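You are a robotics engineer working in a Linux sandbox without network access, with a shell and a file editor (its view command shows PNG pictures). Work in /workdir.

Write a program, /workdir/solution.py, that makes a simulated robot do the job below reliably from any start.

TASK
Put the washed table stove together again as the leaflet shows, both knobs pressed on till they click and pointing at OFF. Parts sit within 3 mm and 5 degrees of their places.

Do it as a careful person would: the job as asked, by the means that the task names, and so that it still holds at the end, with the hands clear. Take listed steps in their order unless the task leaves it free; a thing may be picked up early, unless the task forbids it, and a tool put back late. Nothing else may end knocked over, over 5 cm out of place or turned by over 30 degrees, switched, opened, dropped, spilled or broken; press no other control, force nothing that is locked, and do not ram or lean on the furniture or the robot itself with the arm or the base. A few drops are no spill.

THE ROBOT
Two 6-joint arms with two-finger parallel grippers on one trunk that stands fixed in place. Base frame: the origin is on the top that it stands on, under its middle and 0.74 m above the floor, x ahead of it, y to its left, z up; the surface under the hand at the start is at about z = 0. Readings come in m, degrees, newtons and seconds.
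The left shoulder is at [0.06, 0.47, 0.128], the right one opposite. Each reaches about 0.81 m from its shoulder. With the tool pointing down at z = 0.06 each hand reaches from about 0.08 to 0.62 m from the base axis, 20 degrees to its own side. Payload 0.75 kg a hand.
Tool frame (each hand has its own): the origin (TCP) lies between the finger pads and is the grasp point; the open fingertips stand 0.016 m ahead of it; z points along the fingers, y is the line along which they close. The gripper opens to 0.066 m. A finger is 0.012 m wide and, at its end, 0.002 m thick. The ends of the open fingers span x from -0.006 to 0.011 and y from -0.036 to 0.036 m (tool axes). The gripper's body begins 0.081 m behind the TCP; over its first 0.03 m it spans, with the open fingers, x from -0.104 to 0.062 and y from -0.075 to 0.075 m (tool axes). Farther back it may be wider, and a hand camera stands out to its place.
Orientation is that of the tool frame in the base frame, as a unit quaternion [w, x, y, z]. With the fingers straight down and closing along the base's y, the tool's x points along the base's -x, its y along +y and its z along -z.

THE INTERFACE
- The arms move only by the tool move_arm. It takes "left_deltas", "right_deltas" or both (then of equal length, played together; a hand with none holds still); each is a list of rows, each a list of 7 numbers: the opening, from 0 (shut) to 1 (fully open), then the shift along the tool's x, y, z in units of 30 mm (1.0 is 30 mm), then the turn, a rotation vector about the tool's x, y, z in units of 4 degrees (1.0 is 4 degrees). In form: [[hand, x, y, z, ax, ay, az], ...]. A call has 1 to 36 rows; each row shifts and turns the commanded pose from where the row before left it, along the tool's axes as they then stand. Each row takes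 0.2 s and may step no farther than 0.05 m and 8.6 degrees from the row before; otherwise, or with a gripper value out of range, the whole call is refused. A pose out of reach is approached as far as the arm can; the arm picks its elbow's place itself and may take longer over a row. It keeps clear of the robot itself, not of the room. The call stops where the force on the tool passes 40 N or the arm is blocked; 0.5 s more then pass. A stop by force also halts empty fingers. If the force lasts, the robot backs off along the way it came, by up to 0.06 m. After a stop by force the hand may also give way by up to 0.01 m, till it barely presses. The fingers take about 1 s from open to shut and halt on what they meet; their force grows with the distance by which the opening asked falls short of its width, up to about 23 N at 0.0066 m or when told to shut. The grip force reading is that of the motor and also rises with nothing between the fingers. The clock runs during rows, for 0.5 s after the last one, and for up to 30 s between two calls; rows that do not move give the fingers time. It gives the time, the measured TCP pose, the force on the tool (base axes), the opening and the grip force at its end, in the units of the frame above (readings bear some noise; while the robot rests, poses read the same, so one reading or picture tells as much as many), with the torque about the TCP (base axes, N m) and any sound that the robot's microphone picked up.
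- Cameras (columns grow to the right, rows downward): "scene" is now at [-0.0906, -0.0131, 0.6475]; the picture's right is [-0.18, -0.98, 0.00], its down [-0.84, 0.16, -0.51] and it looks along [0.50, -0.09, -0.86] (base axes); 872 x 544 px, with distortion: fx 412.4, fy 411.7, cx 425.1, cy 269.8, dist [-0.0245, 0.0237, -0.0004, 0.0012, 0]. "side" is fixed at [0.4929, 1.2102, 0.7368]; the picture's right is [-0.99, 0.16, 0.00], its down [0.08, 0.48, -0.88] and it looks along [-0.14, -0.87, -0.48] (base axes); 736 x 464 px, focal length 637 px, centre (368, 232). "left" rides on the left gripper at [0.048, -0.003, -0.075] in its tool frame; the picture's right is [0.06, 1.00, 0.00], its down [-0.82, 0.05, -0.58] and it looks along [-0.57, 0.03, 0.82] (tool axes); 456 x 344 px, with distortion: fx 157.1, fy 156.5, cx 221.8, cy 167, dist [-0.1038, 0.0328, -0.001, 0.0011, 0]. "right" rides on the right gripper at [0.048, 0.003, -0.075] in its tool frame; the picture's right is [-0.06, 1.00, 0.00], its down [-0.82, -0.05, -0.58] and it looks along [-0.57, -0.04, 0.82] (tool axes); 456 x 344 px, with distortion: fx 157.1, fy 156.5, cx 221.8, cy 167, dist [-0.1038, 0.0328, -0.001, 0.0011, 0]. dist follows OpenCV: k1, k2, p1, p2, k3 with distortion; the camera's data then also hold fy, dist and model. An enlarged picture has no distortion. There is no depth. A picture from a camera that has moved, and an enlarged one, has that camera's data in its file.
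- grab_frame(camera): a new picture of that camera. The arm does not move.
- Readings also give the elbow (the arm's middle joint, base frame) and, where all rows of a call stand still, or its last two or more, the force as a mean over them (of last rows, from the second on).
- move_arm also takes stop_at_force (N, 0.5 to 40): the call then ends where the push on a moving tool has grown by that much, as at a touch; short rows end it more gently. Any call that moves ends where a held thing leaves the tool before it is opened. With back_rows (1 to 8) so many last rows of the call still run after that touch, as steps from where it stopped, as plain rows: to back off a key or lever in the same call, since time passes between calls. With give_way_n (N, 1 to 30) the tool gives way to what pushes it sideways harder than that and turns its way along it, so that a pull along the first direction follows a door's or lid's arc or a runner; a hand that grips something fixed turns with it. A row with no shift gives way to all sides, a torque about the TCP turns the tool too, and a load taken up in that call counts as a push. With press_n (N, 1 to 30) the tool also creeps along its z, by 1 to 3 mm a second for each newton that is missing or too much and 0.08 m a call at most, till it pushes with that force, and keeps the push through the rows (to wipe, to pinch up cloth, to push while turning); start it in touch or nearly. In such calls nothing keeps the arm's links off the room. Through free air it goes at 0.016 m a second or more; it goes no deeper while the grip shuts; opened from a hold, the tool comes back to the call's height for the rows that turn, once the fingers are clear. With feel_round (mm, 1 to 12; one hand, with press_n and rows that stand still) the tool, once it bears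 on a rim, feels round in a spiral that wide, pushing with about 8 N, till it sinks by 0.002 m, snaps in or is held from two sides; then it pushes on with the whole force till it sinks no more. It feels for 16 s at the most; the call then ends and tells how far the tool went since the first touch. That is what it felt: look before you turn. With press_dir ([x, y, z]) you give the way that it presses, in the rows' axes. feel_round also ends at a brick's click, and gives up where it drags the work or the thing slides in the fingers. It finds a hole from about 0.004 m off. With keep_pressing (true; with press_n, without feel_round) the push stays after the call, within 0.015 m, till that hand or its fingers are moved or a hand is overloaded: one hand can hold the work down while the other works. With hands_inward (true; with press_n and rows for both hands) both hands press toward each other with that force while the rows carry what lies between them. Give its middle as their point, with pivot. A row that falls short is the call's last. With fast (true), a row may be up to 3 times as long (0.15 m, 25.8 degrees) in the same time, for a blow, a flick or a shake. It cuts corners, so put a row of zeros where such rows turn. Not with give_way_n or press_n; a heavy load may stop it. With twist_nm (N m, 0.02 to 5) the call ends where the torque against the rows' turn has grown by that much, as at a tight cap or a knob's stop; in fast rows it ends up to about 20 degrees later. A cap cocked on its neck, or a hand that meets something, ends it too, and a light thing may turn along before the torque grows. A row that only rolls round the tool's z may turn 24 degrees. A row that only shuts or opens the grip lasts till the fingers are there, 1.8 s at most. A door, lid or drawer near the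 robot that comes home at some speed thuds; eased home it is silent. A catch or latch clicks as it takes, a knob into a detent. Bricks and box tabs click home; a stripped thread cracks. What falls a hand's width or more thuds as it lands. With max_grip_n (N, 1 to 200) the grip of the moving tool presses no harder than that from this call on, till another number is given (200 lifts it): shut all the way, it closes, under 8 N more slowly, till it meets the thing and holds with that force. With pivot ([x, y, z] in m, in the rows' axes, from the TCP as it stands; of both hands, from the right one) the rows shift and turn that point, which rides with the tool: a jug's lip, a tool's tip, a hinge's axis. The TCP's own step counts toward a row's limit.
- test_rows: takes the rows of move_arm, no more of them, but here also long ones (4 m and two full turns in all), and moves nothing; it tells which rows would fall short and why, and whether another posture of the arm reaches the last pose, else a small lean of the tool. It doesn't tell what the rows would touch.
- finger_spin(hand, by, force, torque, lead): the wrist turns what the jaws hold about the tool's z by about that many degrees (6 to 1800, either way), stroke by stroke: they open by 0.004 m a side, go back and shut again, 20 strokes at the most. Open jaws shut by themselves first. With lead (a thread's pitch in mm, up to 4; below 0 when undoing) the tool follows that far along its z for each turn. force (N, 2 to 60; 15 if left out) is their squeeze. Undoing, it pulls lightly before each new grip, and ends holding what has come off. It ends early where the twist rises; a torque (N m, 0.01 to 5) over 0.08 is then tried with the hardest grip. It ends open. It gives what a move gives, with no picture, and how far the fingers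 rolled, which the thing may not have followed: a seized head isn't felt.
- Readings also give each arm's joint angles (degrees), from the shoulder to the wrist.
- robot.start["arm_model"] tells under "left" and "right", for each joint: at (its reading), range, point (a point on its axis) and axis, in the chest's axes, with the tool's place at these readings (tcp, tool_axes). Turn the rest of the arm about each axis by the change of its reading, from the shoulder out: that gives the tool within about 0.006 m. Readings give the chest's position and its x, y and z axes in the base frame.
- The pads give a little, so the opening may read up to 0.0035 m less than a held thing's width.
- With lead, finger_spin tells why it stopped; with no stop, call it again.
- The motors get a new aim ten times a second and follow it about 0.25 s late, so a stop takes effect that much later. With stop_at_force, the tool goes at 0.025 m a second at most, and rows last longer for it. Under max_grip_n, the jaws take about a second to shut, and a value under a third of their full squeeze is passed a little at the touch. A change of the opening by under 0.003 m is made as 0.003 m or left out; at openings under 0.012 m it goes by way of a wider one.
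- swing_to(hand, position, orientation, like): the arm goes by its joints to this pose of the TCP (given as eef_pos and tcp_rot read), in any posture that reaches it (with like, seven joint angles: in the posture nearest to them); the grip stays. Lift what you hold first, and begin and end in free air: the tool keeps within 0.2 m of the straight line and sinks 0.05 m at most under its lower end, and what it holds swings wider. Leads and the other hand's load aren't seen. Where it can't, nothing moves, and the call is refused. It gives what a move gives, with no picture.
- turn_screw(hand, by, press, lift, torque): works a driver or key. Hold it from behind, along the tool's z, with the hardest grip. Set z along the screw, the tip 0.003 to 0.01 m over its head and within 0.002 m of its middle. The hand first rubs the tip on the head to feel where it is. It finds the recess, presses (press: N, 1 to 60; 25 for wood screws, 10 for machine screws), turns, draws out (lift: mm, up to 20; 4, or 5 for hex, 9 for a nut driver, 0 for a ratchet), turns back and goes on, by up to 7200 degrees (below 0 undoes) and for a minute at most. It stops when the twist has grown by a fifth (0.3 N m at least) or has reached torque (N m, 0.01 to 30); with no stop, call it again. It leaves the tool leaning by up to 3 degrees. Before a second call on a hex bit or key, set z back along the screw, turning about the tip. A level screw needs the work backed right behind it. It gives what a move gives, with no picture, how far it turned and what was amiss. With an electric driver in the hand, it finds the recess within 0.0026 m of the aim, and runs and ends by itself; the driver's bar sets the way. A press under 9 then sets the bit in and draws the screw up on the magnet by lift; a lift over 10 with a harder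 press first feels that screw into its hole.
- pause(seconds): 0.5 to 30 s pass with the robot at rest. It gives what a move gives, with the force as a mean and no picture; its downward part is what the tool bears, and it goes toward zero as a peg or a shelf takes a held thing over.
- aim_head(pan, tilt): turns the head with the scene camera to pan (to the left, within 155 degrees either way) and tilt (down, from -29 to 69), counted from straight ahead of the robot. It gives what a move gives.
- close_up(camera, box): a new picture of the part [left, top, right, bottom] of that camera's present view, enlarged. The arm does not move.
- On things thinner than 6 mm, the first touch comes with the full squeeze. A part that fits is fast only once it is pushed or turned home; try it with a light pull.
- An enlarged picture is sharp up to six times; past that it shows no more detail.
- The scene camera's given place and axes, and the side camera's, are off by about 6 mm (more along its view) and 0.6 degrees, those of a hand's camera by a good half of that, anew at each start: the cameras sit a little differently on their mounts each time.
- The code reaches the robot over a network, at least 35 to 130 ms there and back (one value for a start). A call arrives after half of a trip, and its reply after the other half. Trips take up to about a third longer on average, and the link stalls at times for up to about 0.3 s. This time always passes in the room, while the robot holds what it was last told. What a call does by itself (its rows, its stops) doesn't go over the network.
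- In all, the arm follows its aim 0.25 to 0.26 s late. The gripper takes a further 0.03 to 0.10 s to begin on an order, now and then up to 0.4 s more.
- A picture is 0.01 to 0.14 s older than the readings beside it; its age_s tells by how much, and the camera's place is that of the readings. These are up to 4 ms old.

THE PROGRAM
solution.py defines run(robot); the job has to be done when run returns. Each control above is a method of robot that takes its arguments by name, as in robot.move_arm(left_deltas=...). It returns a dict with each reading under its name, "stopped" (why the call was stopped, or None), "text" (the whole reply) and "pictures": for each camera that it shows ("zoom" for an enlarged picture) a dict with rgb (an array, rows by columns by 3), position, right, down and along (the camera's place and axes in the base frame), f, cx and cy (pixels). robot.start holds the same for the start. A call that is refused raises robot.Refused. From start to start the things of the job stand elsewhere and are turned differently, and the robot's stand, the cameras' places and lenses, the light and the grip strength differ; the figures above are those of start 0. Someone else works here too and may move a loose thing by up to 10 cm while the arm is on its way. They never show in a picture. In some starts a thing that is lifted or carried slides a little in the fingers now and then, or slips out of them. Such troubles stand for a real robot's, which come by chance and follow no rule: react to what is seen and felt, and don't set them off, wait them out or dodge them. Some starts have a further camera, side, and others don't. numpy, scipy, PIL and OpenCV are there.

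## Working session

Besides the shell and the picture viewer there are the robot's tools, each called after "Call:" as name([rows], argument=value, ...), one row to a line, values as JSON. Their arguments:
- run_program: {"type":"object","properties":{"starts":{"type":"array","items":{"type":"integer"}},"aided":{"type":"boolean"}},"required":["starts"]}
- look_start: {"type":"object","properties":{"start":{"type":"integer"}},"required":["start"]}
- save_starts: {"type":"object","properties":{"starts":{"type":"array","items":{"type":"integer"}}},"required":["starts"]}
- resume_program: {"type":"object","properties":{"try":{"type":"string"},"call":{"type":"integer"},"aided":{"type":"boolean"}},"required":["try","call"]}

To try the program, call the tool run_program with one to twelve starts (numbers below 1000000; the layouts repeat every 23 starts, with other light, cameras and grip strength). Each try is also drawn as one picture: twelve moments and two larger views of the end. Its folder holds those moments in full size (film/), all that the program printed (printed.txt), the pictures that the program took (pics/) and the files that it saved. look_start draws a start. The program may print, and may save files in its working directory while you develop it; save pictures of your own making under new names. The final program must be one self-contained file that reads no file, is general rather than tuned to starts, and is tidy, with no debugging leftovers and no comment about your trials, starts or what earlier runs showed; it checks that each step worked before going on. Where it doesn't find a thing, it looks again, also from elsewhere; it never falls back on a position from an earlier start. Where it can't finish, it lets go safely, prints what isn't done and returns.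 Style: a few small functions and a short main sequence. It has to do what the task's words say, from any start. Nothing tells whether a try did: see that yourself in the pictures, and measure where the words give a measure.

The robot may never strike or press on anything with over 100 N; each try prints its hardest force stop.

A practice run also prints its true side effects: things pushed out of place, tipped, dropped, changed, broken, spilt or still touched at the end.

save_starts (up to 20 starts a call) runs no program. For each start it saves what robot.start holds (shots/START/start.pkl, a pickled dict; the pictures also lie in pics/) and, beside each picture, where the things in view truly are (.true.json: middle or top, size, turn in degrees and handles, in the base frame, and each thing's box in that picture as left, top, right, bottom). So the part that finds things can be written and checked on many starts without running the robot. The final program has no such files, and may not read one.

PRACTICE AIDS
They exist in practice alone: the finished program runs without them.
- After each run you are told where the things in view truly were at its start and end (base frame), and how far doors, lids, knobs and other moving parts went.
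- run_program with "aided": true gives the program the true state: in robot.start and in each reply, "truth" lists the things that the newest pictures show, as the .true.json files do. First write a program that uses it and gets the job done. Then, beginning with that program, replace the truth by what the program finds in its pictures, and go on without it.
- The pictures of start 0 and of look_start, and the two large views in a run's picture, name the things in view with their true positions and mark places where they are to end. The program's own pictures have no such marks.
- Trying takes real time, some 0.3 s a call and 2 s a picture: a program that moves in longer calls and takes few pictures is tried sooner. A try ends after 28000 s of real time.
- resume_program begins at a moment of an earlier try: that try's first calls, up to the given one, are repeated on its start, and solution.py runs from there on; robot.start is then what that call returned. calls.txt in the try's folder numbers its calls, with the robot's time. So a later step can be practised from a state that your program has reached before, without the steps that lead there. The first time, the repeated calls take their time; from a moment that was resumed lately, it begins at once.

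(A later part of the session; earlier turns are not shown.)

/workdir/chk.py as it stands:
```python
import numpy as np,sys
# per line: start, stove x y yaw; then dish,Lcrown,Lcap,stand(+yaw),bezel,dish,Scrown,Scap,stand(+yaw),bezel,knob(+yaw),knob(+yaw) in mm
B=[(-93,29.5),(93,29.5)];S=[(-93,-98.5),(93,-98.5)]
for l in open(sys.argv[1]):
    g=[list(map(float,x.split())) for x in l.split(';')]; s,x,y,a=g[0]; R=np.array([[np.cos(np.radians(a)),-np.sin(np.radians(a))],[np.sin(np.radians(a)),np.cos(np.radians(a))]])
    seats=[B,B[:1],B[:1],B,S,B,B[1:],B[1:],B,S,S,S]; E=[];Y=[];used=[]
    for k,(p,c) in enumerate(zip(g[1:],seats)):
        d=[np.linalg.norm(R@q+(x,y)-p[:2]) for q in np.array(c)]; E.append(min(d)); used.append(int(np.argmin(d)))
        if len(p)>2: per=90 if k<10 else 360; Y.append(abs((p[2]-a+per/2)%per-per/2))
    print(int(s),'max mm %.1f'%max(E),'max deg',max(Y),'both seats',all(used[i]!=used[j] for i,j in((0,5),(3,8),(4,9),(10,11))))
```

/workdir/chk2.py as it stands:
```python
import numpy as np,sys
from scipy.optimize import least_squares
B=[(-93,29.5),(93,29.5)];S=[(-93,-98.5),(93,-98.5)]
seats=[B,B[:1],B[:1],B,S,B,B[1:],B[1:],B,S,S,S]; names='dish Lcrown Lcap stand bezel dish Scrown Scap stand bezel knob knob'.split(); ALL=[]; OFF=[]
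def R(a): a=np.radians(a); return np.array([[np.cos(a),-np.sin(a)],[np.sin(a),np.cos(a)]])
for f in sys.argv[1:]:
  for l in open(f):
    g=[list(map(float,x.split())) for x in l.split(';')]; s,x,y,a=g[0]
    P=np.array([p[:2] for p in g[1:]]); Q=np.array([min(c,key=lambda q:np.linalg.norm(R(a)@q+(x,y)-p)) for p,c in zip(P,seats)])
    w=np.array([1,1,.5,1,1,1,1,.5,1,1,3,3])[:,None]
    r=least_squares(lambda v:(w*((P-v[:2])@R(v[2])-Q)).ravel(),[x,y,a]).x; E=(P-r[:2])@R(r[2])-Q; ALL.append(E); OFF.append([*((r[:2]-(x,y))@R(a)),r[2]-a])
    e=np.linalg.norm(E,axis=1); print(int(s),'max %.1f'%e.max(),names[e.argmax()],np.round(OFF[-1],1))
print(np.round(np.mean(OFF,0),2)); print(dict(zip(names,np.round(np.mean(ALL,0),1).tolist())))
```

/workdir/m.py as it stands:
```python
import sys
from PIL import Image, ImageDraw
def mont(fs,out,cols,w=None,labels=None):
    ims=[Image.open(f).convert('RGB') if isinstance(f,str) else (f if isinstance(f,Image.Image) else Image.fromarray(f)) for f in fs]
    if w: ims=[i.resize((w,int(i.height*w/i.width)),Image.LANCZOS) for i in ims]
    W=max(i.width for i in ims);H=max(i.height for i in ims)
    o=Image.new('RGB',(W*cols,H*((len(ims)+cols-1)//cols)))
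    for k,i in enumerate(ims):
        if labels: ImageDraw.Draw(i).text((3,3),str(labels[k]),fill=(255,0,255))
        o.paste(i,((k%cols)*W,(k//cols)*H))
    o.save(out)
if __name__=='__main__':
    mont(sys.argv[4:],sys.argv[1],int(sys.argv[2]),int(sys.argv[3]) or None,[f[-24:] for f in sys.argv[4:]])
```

Call:
run_program(starts=[161,163,165,167,169,171,173,175,177,179,181,206])

```text
start 161: the program ran to its end; ended at 980 s after 527 calls; force stops 0; side effects: none; picture: runs/031_start161/film.png
truly, at the start (base frame, m): table stove middle [0.265, -0.057, 0.04], turned -178.0 degrees; drip dish middle [0.188, 0.198, 0.007], turned 62.0 degrees; large burner crown middle [0.131, 0.33, 0.011], turned 66.0 degrees; large flame cap middle [0.36, 0.395, 0.005], turned 48.0 degrees; pan stand middle [0.384, 0.191, 0.025], turned 179.0 degrees; knob bezel middle [0.61, 0.339, 0.004], turned 116.0 degrees; drip dish middle [0.163, -0.324, 0.007], turned 29.0 degrees; small burner crown middle [0.168, -0.562, 0.011], turned -59.0 degrees; small flame cap middle [0.557, -0.406, 0.005], turned 155.0 degrees; pan stand middle [0.405, -0.405, 0.025], turned -116.0 degrees; knob bezel middle [0.422, -0.555, 0.004], turned 28.0 degrees; stove knob middle [0.563, 0.209, 0.014], turned 26.0 degrees; stove knob middle [0.493, -0.623, 0.014], turned 168.0 degrees; lamp lens middle [0.469, 0.505, 0.038], turned -90.0 degrees; thumb nut middle [0.299, 0.465, 0.009], turned -90.0 degrees; thumb nut middle [0.239, 0.465, 0.009], turned -90.0 degrees
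truly, at the end (base frame, m): table stove middle [0.265, -0.057, 0.04], turned -178.0 degrees; drip dish middle [0.359, -0.084, 0.067], turned 126.0 degrees; large burner crown middle [0.359, -0.083, 0.081], turned -81.0 degrees; large flame cap middle [0.358, -0.083, 0.092], turned 154.0 degrees; pan stand middle [0.173, -0.089, 0.085], turned 92.0 degrees; knob bezel middle [0.355, 0.045, 0.064], turned 75.0 degrees; drip dish middle [0.173, -0.088, 0.067], turned 110.0 degrees; small burner crown middle [0.173, -0.089, 0.081], turned 33.0 degrees; small flame cap middle [0.173, -0.09, 0.092], turned -127.0 degrees; pan stand middle [0.359, -0.082, 0.085], turned 2.0 degrees; knob bezel middle [0.169, 0.038, 0.064], turned 121.0 degrees; stove knob middle [0.169, 0.039, 0.083], turned -177.0 degrees; stove knob middle [0.355, 0.045, 0.083], turned -178.0 degrees; thumb nut middle [0.299, 0.465, 0.009], turned -90.0 degrees; thumb nut middle [0.239, 0.465, 0.009], turned -90.0 degrees; lamp lens middle [0.469, 0.505, 0.038], turned -90.0 degrees
The stove is put together.

start 163: the program ran to its end; ended at 989 s after 596 calls; force stops 0; side effects: none; picture: runs/031_start163/film.png
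truly, at the start (base frame, m): table stove middle [0.308, -0.048, 0.04], turned -91.0 degrees; drip dish middle [-0.005, 0.147, 0.007], turned -40.0 degrees; large burner crown middle [0.204, 0.411, 0.011], turned 138.0 degrees; large flame cap middle [0.396, 0.41, 0.005], turned -176.0 degrees; pan stand middle [0.381, 0.261, 0.025], turned -95.0 degrees; knob bezel middle [0.183, 0.266, 0.004], turned -114.0 degrees; drip dish middle [0.173, -0.328, 0.007], turned 94.0 degrees; small burner crown middle [0.481, -0.427, 0.011], turned -7.0 degrees; small flame cap middle [0.329, -0.527, 0.005], turned -68.0 degrees; pan stand middle [0.367, -0.335, 0.025], turned -176.0 degrees; knob bezel middle [0.548, -0.273, 0.004], turned 173.0 degrees; stove knob middle [0.534, 0.307, 0.014], turned 78.0 degrees; stove knob middle [0.552, -0.444, 0.014], turned -11.0 degrees; lamp lens middle [0.419, 0.555, 0.038], turned -90.0 degrees; thumb nut middle [0.249, 0.515, 0.009], turned -90.0 degrees; thumb nut middle [0.189, 0.515, 0.009], turned -90.0 degrees
truly, at the end (base frame, m): table stove middle [0.308, -0.048, 0.04], turned -91.0 degrees; drip dish middle [0.338, 0.045, 0.067], turned 69.0 degrees; large burner crown middle [0.339, 0.044, 0.081], turned 17.0 degrees; large flame cap middle [0.338, 0.043, 0.092], turned 137.0 degrees; pan stand middle [0.339, 0.044, 0.085], turned 179.0 degrees; knob bezel middle [0.21, 0.047, 0.064], turned -165.0 degrees; drip dish middle [0.334, -0.141, 0.067], turned 63.0 degrees; small burner crown middle [0.335, -0.14, 0.081], turned 35.0 degrees; small flame cap middle [0.335, -0.14, 0.092], turned -36.0 degrees; pan stand middle [0.336, -0.141, 0.085], turned -91.0 degrees; knob bezel middle [0.208, -0.139, 0.064], turned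 -60.0 degrees; stove knob middle [0.21, 0.047, 0.083], turned -91.0 degrees; stove knob middle [0.207, -0.139, 0.083], turned -91.0 degrees; lamp lens middle [0.419, 0.555, 0.038], turned -90.0 degrees; thumb nut middle [0.249, 0.515, 0.009], turned -90.0 degrees; thumb nut middle [0.189, 0.515, 0.009], turned -90.0 degrees
Looking again: the left arm was held up (stopped in row 6 (left hand): the held thing left the tool; the commanded pose is now the measured one).
The stove is put together.

start 165: the program ran to its end; ended at 932 s after 541 calls; force stops 0; side effects: none; picture: runs/031_start165/film.png
truly, at the start (base frame, m): table stove middle [0.313, -0.04, 0.04], turned -90.0 degrees; drip dish middle [0.085, 0.136, 0.007], turned 177.0 degrees; large burner crown middle [0.039, 0.314, 0.011], turned -84.0 degrees; large flame cap middle [0.22, 0.354, 0.005], turned 76.0 degrees; pan stand middle [0.389, 0.257, 0.025], turned 179.0 degrees; knob bezel middle [0.341, 0.441, 0.004], turned -115.0 degrees; drip dish middle [0.07, -0.28, 0.007], turned -59.0 degrees; small burner crown middle [0.271, -0.464, 0.011], turned -24.0 degrees; small flame cap middle [0.563, -0.364, 0.005], turned 106.0 degrees; pan stand middle [0.312, -0.319, 0.025], turned -90.0 degrees; knob bezel middle [0.422, -0.534, 0.004], turned 112.0 degrees; stove knob middle [0.528, 0.314, 0.014], turned -114.0 degrees; stove knob middle [0.465, -0.34, 0.014], turned 63.0 degrees; leaflet middle [0.574, -0.057, 0.133], turned -91.0 degrees
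truly, at the end (base frame, m): table stove middle [0.313, -0.04, 0.04], turned -90.0 degrees; drip dish middle [0.343, 0.052, 0.067], turned -126.0 degrees; large burner crown middle [0.343, 0.053, 0.081], turned 40.0 degrees; large flame cap middle [0.343, 0.052, 0.092], turned 105.0 degrees; pan stand middle [0.342, 0.052, 0.085], turned 90.0 degrees; knob bezel middle [0.215, 0.053, 0.064], turned 167.0 degrees; drip dish middle [0.341, -0.133, 0.067], turned 17.0 degrees; small burner crown middle [0.341, -0.133, 0.081], turned 20.0 degrees; small flame cap middle [0.342, -0.132, 0.092], turned -149.0 degrees; pan stand middle [0.342, -0.132, 0.085], turned 0.0 degrees; knob bezel middle [0.213, -0.131, 0.064], turned 143.0 degrees; stove knob middle [0.214, 0.054, 0.083], turned -90.0 degrees; stove knob middle [0.213, -0.132, 0.083], turned -91.0 degrees; lamp lens middle [0.419, 0.555, 0.038], turned -90.0 degrees; thumb nut middle [0.249, 0.515, 0.009], turned -90.0 degrees; thumb nut middle [0.189, 0.515, 0.009], turned -90.0 degrees
The stove is put together.

start 167: the program ran to its end; ended at 1135 s after 682 calls; force stops 0; side effects: none; picture: runs/031_start167/film.png
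truly, at the start (base frame, m): table stove middle [0.217, -0.207, 0.04], turned -179.0 degrees; drip dish middle [0.326, 0.01, 0.007], turned 3.0 degrees; large burner crown middle [0.149, 0.188, 0.011], turned 165.0 degrees; large flame cap middle [0.626, 0.283, 0.005], turned 97.0 degrees; pan stand middle [0.604, 0.136, 0.025], turned -19.0 degrees; knob bezel middle [0.376, 0.161, 0.004], turned 40.0 degrees; drip dish middle [0.231, -0.466, 0.007], turned -161.0 degrees; small burner crown middle [0.284, -0.637, 0.011], turned 168.0 degrees; small flame cap middle [0.61, -0.573, 0.005], turned -72.0 degrees; pan stand middle [0.408, -0.501, 0.025], turned -72.0 degrees; knob bezel middle [0.438, -0.706, 0.004], turned 56.0 degrees; stove knob middle [0.29, 0.21, 0.014], turned -98.0 degrees; stove knob middle [0.51, -0.373, 0.014], turned 81.0 degrees; lamp lens middle [0.469, 0.405, 0.038], turned -90.0 degrees; carbon cartridge middle [0.484, 0.545, 0.02], turned -90.0 degrees; fan guard middle [0.304, 0.51, 0.011], turned -90.0 degrees
truly, at the end (base frame, m): table stove middle [0.217, -0.207, 0.04], turned -179.0 degrees; drip dish middle [0.124, -0.238, 0.067], turned 64.0 degrees; large burner crown middle [0.311, -0.235, 0.081], turned 122.0 degrees; large flame cap middle [0.312, -0.234, 0.092], turned 24.0 degrees; pan stand middle [0.311, -0.234, 0.085], turned -89.0 degrees; knob bezel middle [0.122, -0.111, 0.064], turned 11.0 degrees; drip dish middle [0.311, -0.235, 0.067], turned -100.0 degrees; small burner crown middle [0.125, -0.237, 0.081], turned -86.0 degrees; small flame cap middle [0.125, -0.237, 0.092], turned 19.0 degrees; pan stand middle [0.125, -0.237, 0.085], turned 1.0 degrees; knob bezel middle [0.309, -0.107, 0.064],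 turned 57.0 degrees; stove knob middle [0.122, -0.11, 0.083], turned -178.0 degrees; stove knob middle [0.308, -0.106, 0.083], turned -179.0 degrees; thumb nut middle [0.299, 0.365, 0.009], turned -90.0 degrees; lamp lens middle [0.469, 0.405, 0.038], turned -90.0 degrees; thumb nut middle [0.239, 0.365, 0.009], turned -90.0 degrees
Looking again: the drip dish is not where it was.
The stove is put together.

start 169: the program ran to its end; ended at 1073 s after 632 calls; force stops 0; side effects: none; picture: runs/031_start169/film.png
truly, at the start (base frame, m): table stove middle [0.314, -0.03, 0.04], turned 94.0 degrees; drip dish middle [0.232, 0.243, 0.007], turned -94.0 degrees; large burner crown middle [0.199, 0.363, 0.011], turned 43.0 degrees; large flame cap middle [0.371, 0.333, 0.005], turned 177.0 degrees; pan stand middle [0.516, 0.274, 0.025], turned 96.0 degrees; knob bezel middle [0.378, 0.459, 0.004], turned 105.0 degrees; drip dish middle [0.212, -0.367, 0.007], turned 123.0 degrees; small burner crown middle [0.231, -0.534, 0.011], turned -78.0 degrees; small flame cap middle [0.534, -0.434, 0.005], turned -48.0 degrees; pan stand middle [0.384, -0.33, 0.025], turned -90.0 degrees; knob bezel middle [0.409, -0.469, 0.004], turned 146.0 degrees; stove knob middle [0.501, 0.486, 0.014], turned -123.0 degrees; stove knob middle [0.431, -0.552, 0.014], turned -68.0 degrees; lamp lens middle [0.419, 0.555, 0.038], turned -90.0 degrees; thumb nut middle [0.249, 0.515, 0.009], turned -90.0 degrees; thumb nut middle [0.189, 0.515, 0.009], turned -90.0 degrees
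truly, at the end (base frame, m): table stove middle [0.314, -0.03, 0.04], turned 94.0 degrees; drip dish middle [0.279, 0.061, 0.067], turned -14.0 degrees; large burner crown middle [0.292, -0.125, 0.081], turned -133.0 degrees; large flame cap middle [0.292, -0.125, 0.092], turned -68.0 degrees; pan stand middle [0.28, 0.06, 0.085], turned 4.0 degrees; knob bezel middle [0.406, 0.069, 0.064], turned 108.0 degrees; drip dish middle [0.291, -0.125, 0.067], turned -173.0 degrees; small burner crown middle [0.279, 0.061, 0.081], turned -164.0 degrees; small flame cap middle [0.28, 0.061, 0.092], turned 16.0 degrees; pan stand middle [0.292, -0.125, 0.085], turned 4.0 degrees; knob bezel middle [0.419, -0.116, 0.064], turned -164.0 degrees; stove knob middle [0.407, 0.069, 0.083], turned 95.0 degrees; stove knob middle [0.419, -0.117, 0.083], turned 94.0 degrees; lamp lens middle [0.419, 0.555, 0.038], turned -90.0 degrees; thumb nut middle [0.249, 0.515, 0.009], turned -90.0 degrees; thumb nut middle [0.189, 0.515, 0.009], turned -90.0 degrees
Looking again: the left arm was held up (stopped in row 8 (left hand): the held thing left the tool; the commanded pose is now the measured one).
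The stove is put together.

start 171: the program ran to its end; ended at 980 s after 604 calls; force stops 0; side effects: none; picture: runs/031_start171/film.png
truly, at the start (base frame, m): table stove middle [0.37, -0.094, 0.04], turned -86.0 degrees; drip dish middle [0.153, 0.261, 0.007], turned -130.0 degrees; large burner crown middle [0.08, 0.129, 0.011], turned -66.0 degrees; large flame cap middle [0.399, 0.348, 0.005], turned 5.0 degrees; pan stand middle [0.394, 0.218, 0.025], turned -82.0 degrees; knob bezel middle [0.308, 0.382, 0.004], turned -129.0 degrees; drip dish middle [0.232, -0.384, 0.007], turned -103.0 degrees; small burner crown middle [0.126, -0.105, 0.011], turned 79.0 degrees; small flame cap middle [0.186, -0.493, 0.005], turned 83.0 degrees; pan stand middle [0.444, -0.406, 0.025], turned 175.0 degrees; knob bezel middle [0.421, -0.603, 0.004], turned -89.0 degrees; stove knob middle [0.547, 0.238, 0.014], turned 159.0 degrees; stove knob middle [0.562, -0.572, 0.014], turned -159.0 degrees; thumb nut middle [0.299, 0.465, 0.009], turned -90.0 degrees; thumb nut middle [0.239, 0.465, 0.009], turned -90.0 degrees; lamp lens middle [0.469, 0.505, 0.038], turned -90.0 degrees
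truly, at the end (base frame, m): table stove middle [0.37, -0.094, 0.04], turned -86.0 degrees; drip dish middle [0.392, 0.001, 0.067], turned 143.0 degrees; large burner crown middle [0.391, 0.0, 0.081], turned 169.0 degrees; large flame cap middle [0.392, 0.0, 0.092], turned -7.0 degrees; pan stand middle [0.391, 0.0, 0.085], turned -176.0 degrees; knob bezel middle [0.264, -0.01, 0.064], turned -168.0 degrees; drip dish middle [0.406, -0.185, 0.067], turned -101.0 degrees; small burner crown middle [0.406, -0.184, 0.081], turned 39.0 degrees; small flame cap middle [0.405, -0.184, 0.092], turned -166.0 degrees; pan stand middle [0.406, -0.185, 0.085], turned -176.0 degrees; knob bezel middle [0.279, -0.194, 0.064], turned -85.0 degrees; stove knob middle [0.264, -0.009, 0.083], turned -86.0 degrees; stove knob middle [0.278, -0.194, 0.083], turned -86.0 degrees; thumb nut middle [0.299, 0.465, 0.009], turned -90.0 degrees; thumb nut middle [0.239, 0.465, 0.009], turned -90.0 degrees; lamp lens middle [0.469, 0.505, 0.038], turned -90.0 degrees
Looking again: the large burner crown is not where it was.
The stove is put together.

start 173: the program ran to its end; ended at 1162 s after 670 calls; force stops 0; side effects: none; picture: runs/031_start173/film.png
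truly, at the start (base frame, m): table stove middle [0.297, -0.045, 0.04], turned 175.0 degrees; drip dish middle [0.253, 0.238, 0.007], turned -104.0 degrees; large burner crown middle [0.204, 0.421, 0.011], turned 136.0 degrees; large flame cap middle [0.548, 0.379, 0.005], turned 62.0 degrees; pan stand middle [0.446, 0.221, 0.025], turned 98.0 degrees; knob bezel middle [0.491, 0.463, 0.004], turned -180.0 degrees; drip dish middle [0.225, -0.347, 0.007], turned -87.0 degrees; small burner crown middle [0.299, -0.47, 0.011], turned 3.0 degrees; small flame cap middle [0.108, -0.319, 0.005], turned 30.0 degrees; pan stand middle [0.435, -0.379, 0.025], turned -79.0 degrees; knob bezel middle [0.611, -0.29, 0.004], turned -28.0 degrees; stove knob middle [0.327, 0.378, 0.014], turned -89.0 degrees; stove knob middle [0.419, -0.501, 0.014], turned 127.0 degrees; lamp lens middle [0.469, 0.555, 0.038], turned -90.0 degrees; thumb nut middle [0.299, 0.515, 0.009], turned -90.0 degrees; thumb nut middle [0.239, 0.515, 0.009], turned -90.0 degrees
truly, at the end (base frame, m): table stove middle [0.297, -0.045, 0.04], turned 175.0 degrees; drip dish middle [0.386, -0.083, 0.067], turned -23.0 degrees; large burner crown middle [0.388, -0.084, 0.081], turned -79.0 degrees; large flame cap middle [0.388, -0.085, 0.092], turned 12.0 degrees; pan stand middle [0.201, -0.066, 0.085], turned -5.0 degrees; knob bezel middle [0.4, 0.044, 0.064], turned -170.0 degrees; drip dish middle [0.201, -0.065, 0.067], turned -30.0 degrees; small burner crown middle [0.202, -0.065, 0.081], turned 77.0 degrees; small flame cap middle [0.203, -0.065, 0.092], turned 46.0 degrees; pan stand middle [0.388, -0.083, 0.085], turned -5.0 degrees; knob bezel middle [0.214, 0.062, 0.064], turned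 26.0 degrees; stove knob middle [0.399, 0.045, 0.083], turned 175.0 degrees; stove knob middle [0.214, 0.062, 0.083], turned 175.0 degrees; thumb nut middle [0.299, 0.515, 0.009], turned -90.0 degrees; thumb nut middle [0.239, 0.515, 0.009], turned -90.0 degrees; lamp lens middle [0.469, 0.555, 0.038], turned -90.0 degrees
Looking again: the right arm was held up (stopped in row 7 (right hand): the held thing left the tool; the commanded pose is now the measured one).
Looking again: the right arm was held up (stopped in row 6 (right hand): the held thing left the tool; the commanded pose is now the measured one).
The stove is put together.

start 175: the program ran to its end; ended at 1080 s after 640 calls; force stops 0; side effects: none; picture: runs/031_start175/film.png
truly, at the start (base frame, m): table stove middle [0.286, -0.171, 0.04], turned 171.0 degrees; drip dish middle [0.248, 0.126, 0.007], turned -125.0 degrees; large burner crown middle [0.353, 0.265, 0.011], turned -96.0 degrees; large flame cap middle [0.484, 0.284, 0.005], turned -99.0 degrees; pan stand middle [0.458, 0.144, 0.025], turned -91.0 degrees; knob bezel middle [0.224, 0.281, 0.004], turned -160.0 degrees; drip dish middle [0.18, -0.614, 0.007], turned -53.0 degrees; small burner crown middle [0.245, -0.446, 0.011], turned -148.0 degrees; small flame cap middle [0.574, -0.487, 0.005], turned -150.0 degrees; pan stand middle [0.375, -0.537, 0.025], turned 102.0 degrees; knob bezel middle [0.413, -0.662, 0.004], turned 86.0 degrees; stove knob middle [0.659, 0.099, 0.014], turned -129.0 degrees; stove knob middle [0.5, -0.71, 0.014], turned -53.0 degrees; lamp lens middle [0.469, 0.405, 0.038], turned -90.0 degrees; carbon cartridge middle [0.484, 0.545, 0.02], turned -90.0 degrees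; fan guard middle [0.304, 0.51, 0.011], turned -90.0 degrees
truly, at the end (base frame, m): table stove middle [0.286, -0.171, 0.04], turned 171.0 degrees; drip dish middle [0.189, -0.185, 0.067], turned -12.0 degrees; large burner crown middle [0.374, -0.214, 0.081], turned -118.0 degrees; large flame cap middle [0.374, -0.215, 0.092], turned 162.0 degrees; pan stand middle [0.189, -0.185, 0.085], turned 171.0 degrees; knob bezel middle [0.209, -0.058, 0.064], turned -154.0 degrees; drip dish middle [0.373, -0.216, 0.067], turned 25.0 degrees; small burner crown middle [0.19, -0.184, 0.081], turned -98.0 degrees; small flame cap middle [0.19, -0.184, 0.092], turned -39.0 degrees; pan stand middle [0.374, -0.214, 0.085], turned 171.0 degrees; knob bezel middle [0.394, -0.088, 0.064], turned 155.0 degrees; stove knob middle [0.394, -0.089, 0.083], turned 172.0 degrees; stove knob middle [0.21, -0.059, 0.083], turned 170.0 degrees; thumb nut middle [0.299, 0.365, 0.009], turned -90.0 degrees; thumb nut middle [0.239, 0.365, 0.009], turned -90.0 degrees; lamp lens middle [0.469, 0.405, 0.038], turned -90.0 degrees
Looking again: the large burner crown is not where it was.
The stove is put together.

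start 177: the program ran to its end; ended at 843 s after 485 calls; force stops 0; side effects: none; picture: runs/031_start177/film.png
truly, at the start (base frame, m): table stove middle [0.362, -0.1, 0.04], turned -90.0 degrees; drip dish middle [0.27, 0.192, 0.007], turned -176.0 degrees; large burner crown middle [0.09, 0.306, 0.011], turned 37.0 degrees; large flame cap middle [0.347, 0.337, 0.005], turned 130.0 degrees; pan stand middle [0.43, 0.197, 0.025], turned -88.0 degrees; knob bezel middle [0.629, 0.338, 0.004], turned -167.0 degrees; drip dish middle [0.252, -0.372, 0.007], turned -85.0 degrees; small burner crown middle [0.143, -0.338, 0.011], turned 89.0 degrees; small flame cap middle [0.18, -0.592, 0.005], turned 135.0 degrees; pan stand middle [0.432, -0.408, 0.025], turned -76.0 degrees; knob bezel middle [0.612, -0.41, 0.004], turned 61.0 degrees; stove knob middle [0.476, 0.334, 0.014], turned -76.0 degrees; stove knob middle [0.619, -0.532, 0.014], turned -76.0 degrees; lamp lens middle [0.469, 0.505, 0.038], turned -90.0 degrees; thumb nut middle [0.299, 0.465, 0.009], turned -90.0 degrees; thumb nut middle [0.239, 0.465, 0.009], turned -90.0 degrees
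truly, at the end (base frame, m): table stove middle [0.362, -0.1, 0.04], turned -90.0 degrees; drip dish middle [0.392, -0.007, 0.067], turned 113.0 degrees; large burner crown middle [0.392, -0.007, 0.081], turned -158.0 degrees; large flame cap middle [0.392, -0.007, 0.092], turned 99.0 degrees; pan stand middle [0.39, -0.007, 0.085], turned -180.0 degrees; knob bezel middle [0.264, -0.007, 0.064], turned 140.0 degrees; drip dish middle [0.391, -0.193, 0.067], turned -67.0 degrees; small burner crown middle [0.391, -0.193, 0.081], turned 74.0 degrees; small flame cap middle [0.39, -0.193, 0.092], turned -165.0 degrees; pan stand middle [0.391, -0.193, 0.085], turned -90.0 degrees; knob bezel middle [0.263, -0.192, 0.064], turned 122.0 degrees; stove knob middle [0.263, -0.007, 0.083], turned -90.0 degrees; stove knob middle [0.263, -0.193, 0.083], turned -89.0 degrees; thumb nut middle [0.299, 0.465, 0.009], turned -90.0 degrees; thumb nut middle [0.239, 0.465, 0.009], turned -90.0 degrees; lamp lens middle [0.469, 0.505, 0.038], turned -90.0 degrees
The stove is put together.

start 179: the program ran to its end; ended at 983 s after 597 calls; force stops 0; side effects: none; picture: runs/031_start179/film.png
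truly, at the start (base frame, m): table stove middle [0.384, -0.091, 0.04], turned -88.0 degrees; drip dish middle [0.166, 0.221, 0.007], turned -85.0 degrees; large burner crown middle [0.348, 0.403, 0.011], turned -86.0 degrees; large flame cap middle [0.31, 0.196, 0.005], turned 174.0 degrees; pan stand middle [0.461, 0.189, 0.025], turned 0.0 degrees; knob bezel middle [0.584, 0.357, 0.004], turned -128.0 degrees; drip dish middle [0.118, -0.269, 0.007], turned 133.0 degrees; small burner crown middle [0.386, -0.538, 0.011], turned -61.0 degrees; small flame cap middle [0.633, -0.55, 0.005], turned -124.0 degrees; pan stand middle [0.437, -0.413, 0.025], turned -89.0 degrees; knob bezel middle [0.289, -0.463, 0.004], turned 168.0 degrees; stove knob middle [0.475, 0.321, 0.014], turned 47.0 degrees; stove knob middle [0.632, -0.468, 0.014], turned -133.0 degrees; lamp lens middle [0.469, 0.505, 0.038], turned -90.0 degrees; thumb nut middle [0.299, 0.465, 0.009], turned -90.0 degrees; thumb nut middle [0.239, 0.465, 0.009], turned -90.0 degrees
truly, at the end (base frame, m): table stove middle [0.384, -0.091, 0.04], turned -88.0 degrees; drip dish middle [0.41, 0.002, 0.067], turned 34.0 degrees; large burner crown middle [0.411, 0.003, 0.081], turned -129.0 degrees; large flame cap middle [0.41, 0.002, 0.092], turned 161.0 degrees; pan stand middle [0.41, 0.002, 0.085], turned -88.0 degrees; knob bezel middle [0.283, -0.002, 0.064], turned 172.0 degrees; drip dish middle [0.417, -0.182, 0.067], turned -132.0 degrees; small burner crown middle [0.417, -0.183, 0.081], turned 0.0 degrees; small flame cap middle [0.416, -0.183, 0.092], turned -76.0 degrees; pan stand middle [0.417, -0.183, 0.085], turned -88.0 degrees; knob bezel middle [0.289, -0.187, 0.064], turned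 -146.0 degrees; stove knob middle [0.282, -0.001, 0.083], turned -89.0 degrees; stove knob middle [0.288, -0.187, 0.083], turned -89.0 degrees; thumb nut middle [0.299, 0.465, 0.009], turned -90.0 degrees; thumb nut middle [0.239, 0.465, 0.009], turned -90.0 degrees; lamp lens middle [0.469, 0.505, 0.038], turned -90.0 degrees
Looking again: the stove knob is not where it was.
The stove is put together.

start 181: the program ran to its end; ended at 1016 s after 596 calls; force stops 0; side effects: none; picture: runs/031_start181/film.png
truly, at the start (base frame, m): table stove middle [0.293, -0.003, 0.04], turned -89.0 degrees; drip dish middle [0.275, 0.267, 0.007], turned -84.0 degrees; large burner crown middle [0.522, 0.321, 0.011], turned -27.0 degrees; large flame cap middle [0.299, 0.405, 0.005], turned -98.0 degrees; pan stand middle [0.59, 0.486, 0.025], turned 174.0 degrees; knob bezel middle [0.29, 0.503, 0.004], turned -74.0 degrees; drip dish middle [0.237, -0.31, 0.007], turned -94.0 degrees; small burner crown middle [0.37, -0.307, 0.011], turned 7.0 degrees; small flame cap middle [0.122, -0.335, 0.005], turned 123.0 degrees; pan stand middle [0.523, -0.327, 0.025], turned -106.0 degrees; knob bezel middle [0.342, -0.4, 0.004], turned -92.0 degrees; stove knob middle [0.648, 0.29, 0.014], turned 75.0 degrees; stove knob middle [0.429, -0.499, 0.014], turned -20.0 degrees; leaflet middle [0.563, 0.002, 0.133], turned -90.0 degrees
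truly, at the end (base frame, m): table stove middle [0.293, -0.003, 0.04], turned -89.0 degrees; drip dish middle [0.323, -0.095, 0.067], turned -10.0 degrees; large burner crown middle [0.32, 0.09, 0.081], turned -57.0 degrees; large flame cap middle [0.321, 0.09, 0.092], turned -141.0 degrees; pan stand middle [0.321, 0.09, 0.085], turned 91.0 degrees; knob bezel middle [0.192, 0.089, 0.064], turned -74.0 degrees; drip dish middle [0.321, 0.09, 0.067], turned -168.0 degrees; small burner crown middle [0.324, -0.096, 0.081], turned 37.0 degrees; small flame cap middle [0.323, -0.096, 0.092], turned 64.0 degrees; pan stand middle [0.322, -0.094, 0.085], turned 1.0 degrees; knob bezel middle [0.195, -0.097, 0.064], turned -45.0 degrees; stove knob middle [0.192, 0.089, 0.083], turned -89.0 degrees; stove knob middle [0.195, -0.097, 0.083], turned -89.0 degrees; thumb nut middle [0.299, 0.565, 0.009], turned -90.0 degrees; thumb nut middle [0.239, 0.565, 0.009], turned -90.0 degrees; lamp lens middle [0.469, 0.605, 0.038], turned -90.0 degrees
Looking again: the large burner crown is not where it was.
The stove is put together.

start 206: the program ran to its end; ended at 937 s after 509 calls; force stops 0; side effects: none; picture: runs/031_start206/film.png
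truly, at the start (base frame, m): table stove middle [0.33, 0.011, 0.04], turned 0.0 degrees; drip dish middle [0.306, 0.253, 0.007], turned 61.0 degrees; large burner crown middle [0.082, 0.209, 0.011], turned 96.0 degrees; large flame cap middle [0.326, 0.481, 0.005], turned 119.0 degrees; pan stand middle [0.524, 0.334, 0.025], turned -9.0 degrees; knob bezel middle [0.325, 0.381, 0.004], turned 33.0 degrees; drip dish middle [0.136, -0.327, 0.007], turned -69.0 degrees; small burner crown middle [0.143, -0.179, 0.011], turned -14.0 degrees; small flame cap middle [0.511, -0.46, 0.005], turned -91.0 degrees; pan stand middle [0.38, -0.317, 0.025], turned -54.0 degrees; knob bezel middle [0.536, -0.393, 0.004], turned 86.0 degrees; stove knob middle [0.621, 0.475, 0.014], turned -88.0 degrees; stove knob middle [0.705, -0.375, 0.014], turned 129.0 degrees; leaflet middle [0.652, -0.01, 0.133], turned -85.0 degrees
truly, at the end (base frame, m): table stove middle [0.33, 0.011, 0.04], turned 0.0 degrees; drip dish middle [0.424, 0.038, 0.067], turned 150.0 degrees; large burner crown middle [0.237, 0.04, 0.081], turned 123.0 degrees; large flame cap middle [0.236, 0.04, 0.092], turned 86.0 degrees; pan stand middle [0.424, 0.038, 0.085], turned -90.0 degrees; knob bezel middle [0.237, -0.088, 0.064], turned 3.0 degrees; drip dish middle [0.237, 0.039, 0.067], turned 81.0 degrees; small burner crown middle [0.424, 0.04, 0.081], turned -104.0 degrees; small flame cap middle [0.424, 0.039, 0.092], turned -31.0 degrees; pan stand middle [0.238, 0.04, 0.085], turned 0.0 degrees; knob bezel middle [0.423, -0.089, 0.064], turned 117.0 degrees; stove knob middle [0.422, -0.089, 0.083], turned 0.0 degrees; stove knob middle [0.236, -0.088, 0.083], turned 0.0 degrees; thumb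 nut middle [0.299, 0.565, 0.009], turned -90.0 degrees; thumb nut middle [0.239, 0.565, 0.009], turned -90.0 degrees; lamp lens middle [0.469, 0.605, 0.038], turned -90.0 degrees
The stove is put together.
```

```bash
cd /workdir && cmp solution.py final_v3.py && echo final && cat > v/r31.txt <<'E'
161 265 -57 -178;359 -84;359 -83;358 -83;173 -89 92;355 45;173 -88;173 -89;173 -90;359 -82 2;169 38;169 39 -177;355 45 -178
163 308 -48 -91;338 45;339 44;338 43;339 44 179;210 47;334 -141;335 -140;335 -140;336 -141 -91;208 -139;210 47 -91;207 -139 -91
165 313 -40 -90;343 52;343 53;343 52;342 52 90;215 53;341 -133;341 -133;342 -132;342 -132 0;213 -131;214 54 -90;213 -132 -91
167 217 -207 -179;124 -238;311 -235;312 -234;311 -234 -89;122 -111;311 -235;125 -237;125 -237;125 -237 1;309 -107;122 -110 -178;308 -106 -179
169 314 -30 94;279 61;292 -125;292 -125;280 60 4;406 69;291 -125;279 61;280 61;292 -125 4;419 -116;407 69 95;419 -117 94
171 370 -94 -86;392 1;391 0;392 0;391 0 -176;264 -10;406 -185;406 -184;405 -184;406 -185 -176;279 -194;264 -9 -86;278 -194 -86
173 297 -45 175;386 -83;388 -84;388 -85;201 -66 -5;400 44;201 -65;202 -65;203 -65;388 -83 -5;214 62;399 45 175;214 62 175
175 286 -171 171;189 -185;374 -214;374 -215;189 -185 171;209 -58;373 -216;190 -184;190 -184;374 -214 171;394 -88;394 -89 172;210 -59 170
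177 362 -100 -90;392 -7;392 -7;392 -7;390 -7 -180;264 -7;391 -193;391 -193;390 -193;391 -193 -90;263 -192;263 -7 -90;263 -193 -89
179 384 -91 -88;410 2;411 3;410 2;410 2 -88;283 -2;417 -182;417 -183;416 -183;417 -183 -88;289 -187;282 -1 -89;288 -187 -89
181 293 -3 -89;323 -95;320 90;321 90;321 90 91;192 89;321 90;324 -96;323 -96;322 -94 1;195 -97;192 89 -89;195 -97 -89
206 330 11 0;424 38;237 40;236 40;424 38 -90;237 -88;237 39;424 40;424 39;238 40 0;423 -89;422 -89 0;236 -88 0
E
python3 chk.py v/r31.txt; python3 chk2.py v/r31.txt | head -12 | cut -c1-22 | tr '\n' ';'
python3 - <<'E'
import cv2,numpy as np
from m import mont
S=[161,163,165,167,169,171,173,175,177,179,181,206]
ims=[cv2.imread(f'runs/031_start{s}/film.png')[600:,:640,::-1] for s in S]
mont(ims,'v/a.png',4,400,S)
E
```

```text
final
161 max mm 1.7 max deg 1.0 both seats True
163 max mm 1.9 max deg 0.0 both seats True
165 max mm 2.5 max deg 1.0 both seats True
167 max mm 1.7 max deg 1.0 both seats True
169 max mm 2.0 max deg 1.0 both seats True
171 max mm 2.3 max deg 0.0 both seats True
173 max mm 2.7 max deg 0.0 both seats True
175 max mm 1.7 max deg 1.0 both seats True
177 max mm 1.5 max deg 1.0 both seats True
179 max mm 1.0 max deg 1.0 both seats True
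181 max mm 2.6 max deg 0.0 both seats True
206 max mm 2.7 max deg 0.0 both seats True
161 max 1.1 Scap [-0.1;163 max 1.8 Lcap [-0.3;165 max 1.4 Scap [-0.3;167 max 1.3 Lcap [-0.1;169 max 1.0 bezel [-0.;171 max 1.1 bezel [ 0.;173 max 2.4 Lcap [-0.3;175 max 1.4 bezel [-0.;177 max 1.2 stand [ 0.;179 max 1.2 dish [-0.1;181 max 1.5 stand [-0.;206 max 1.5 Scrown [-0;
```

View /workdir/v/a.png

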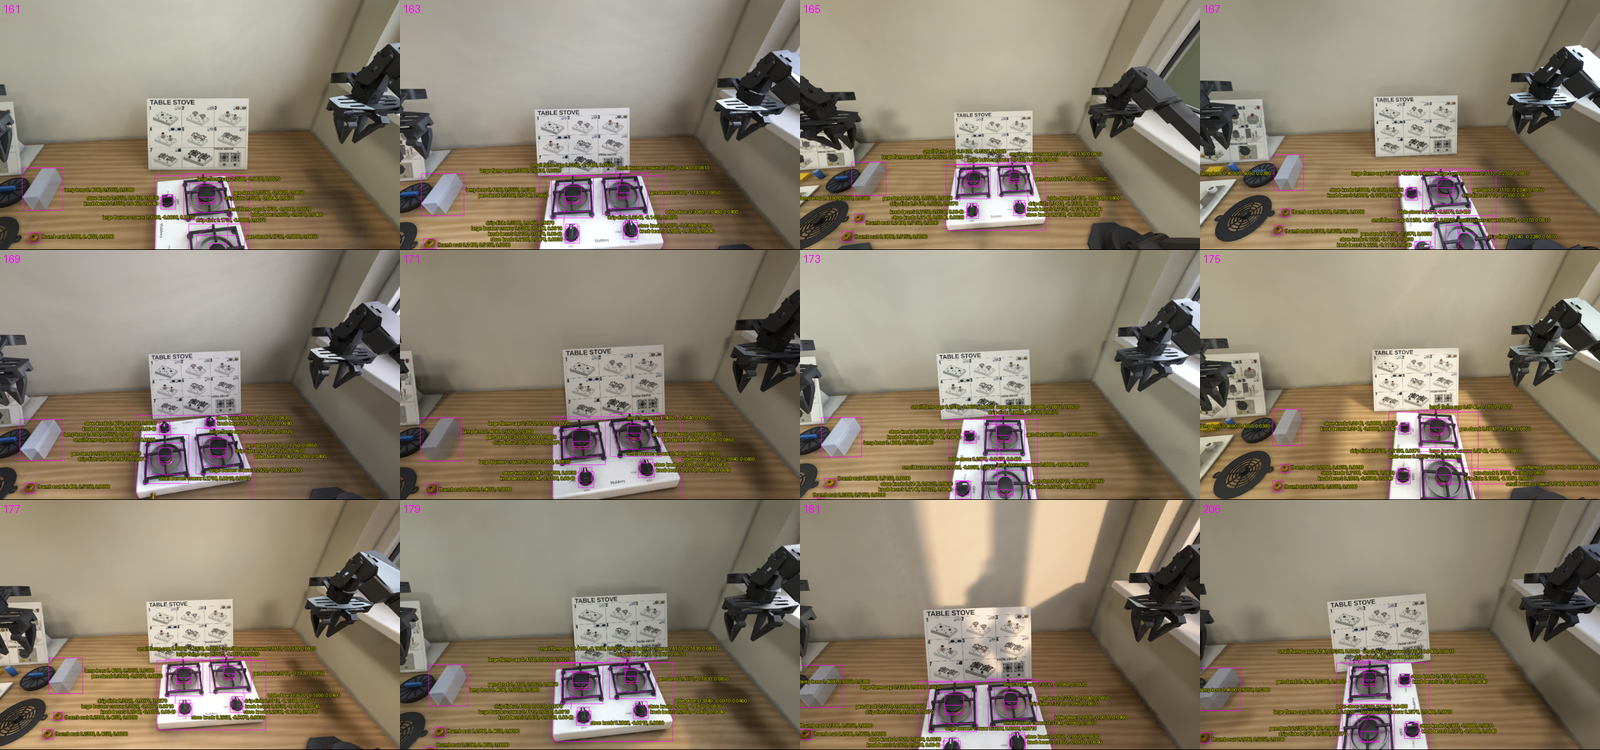

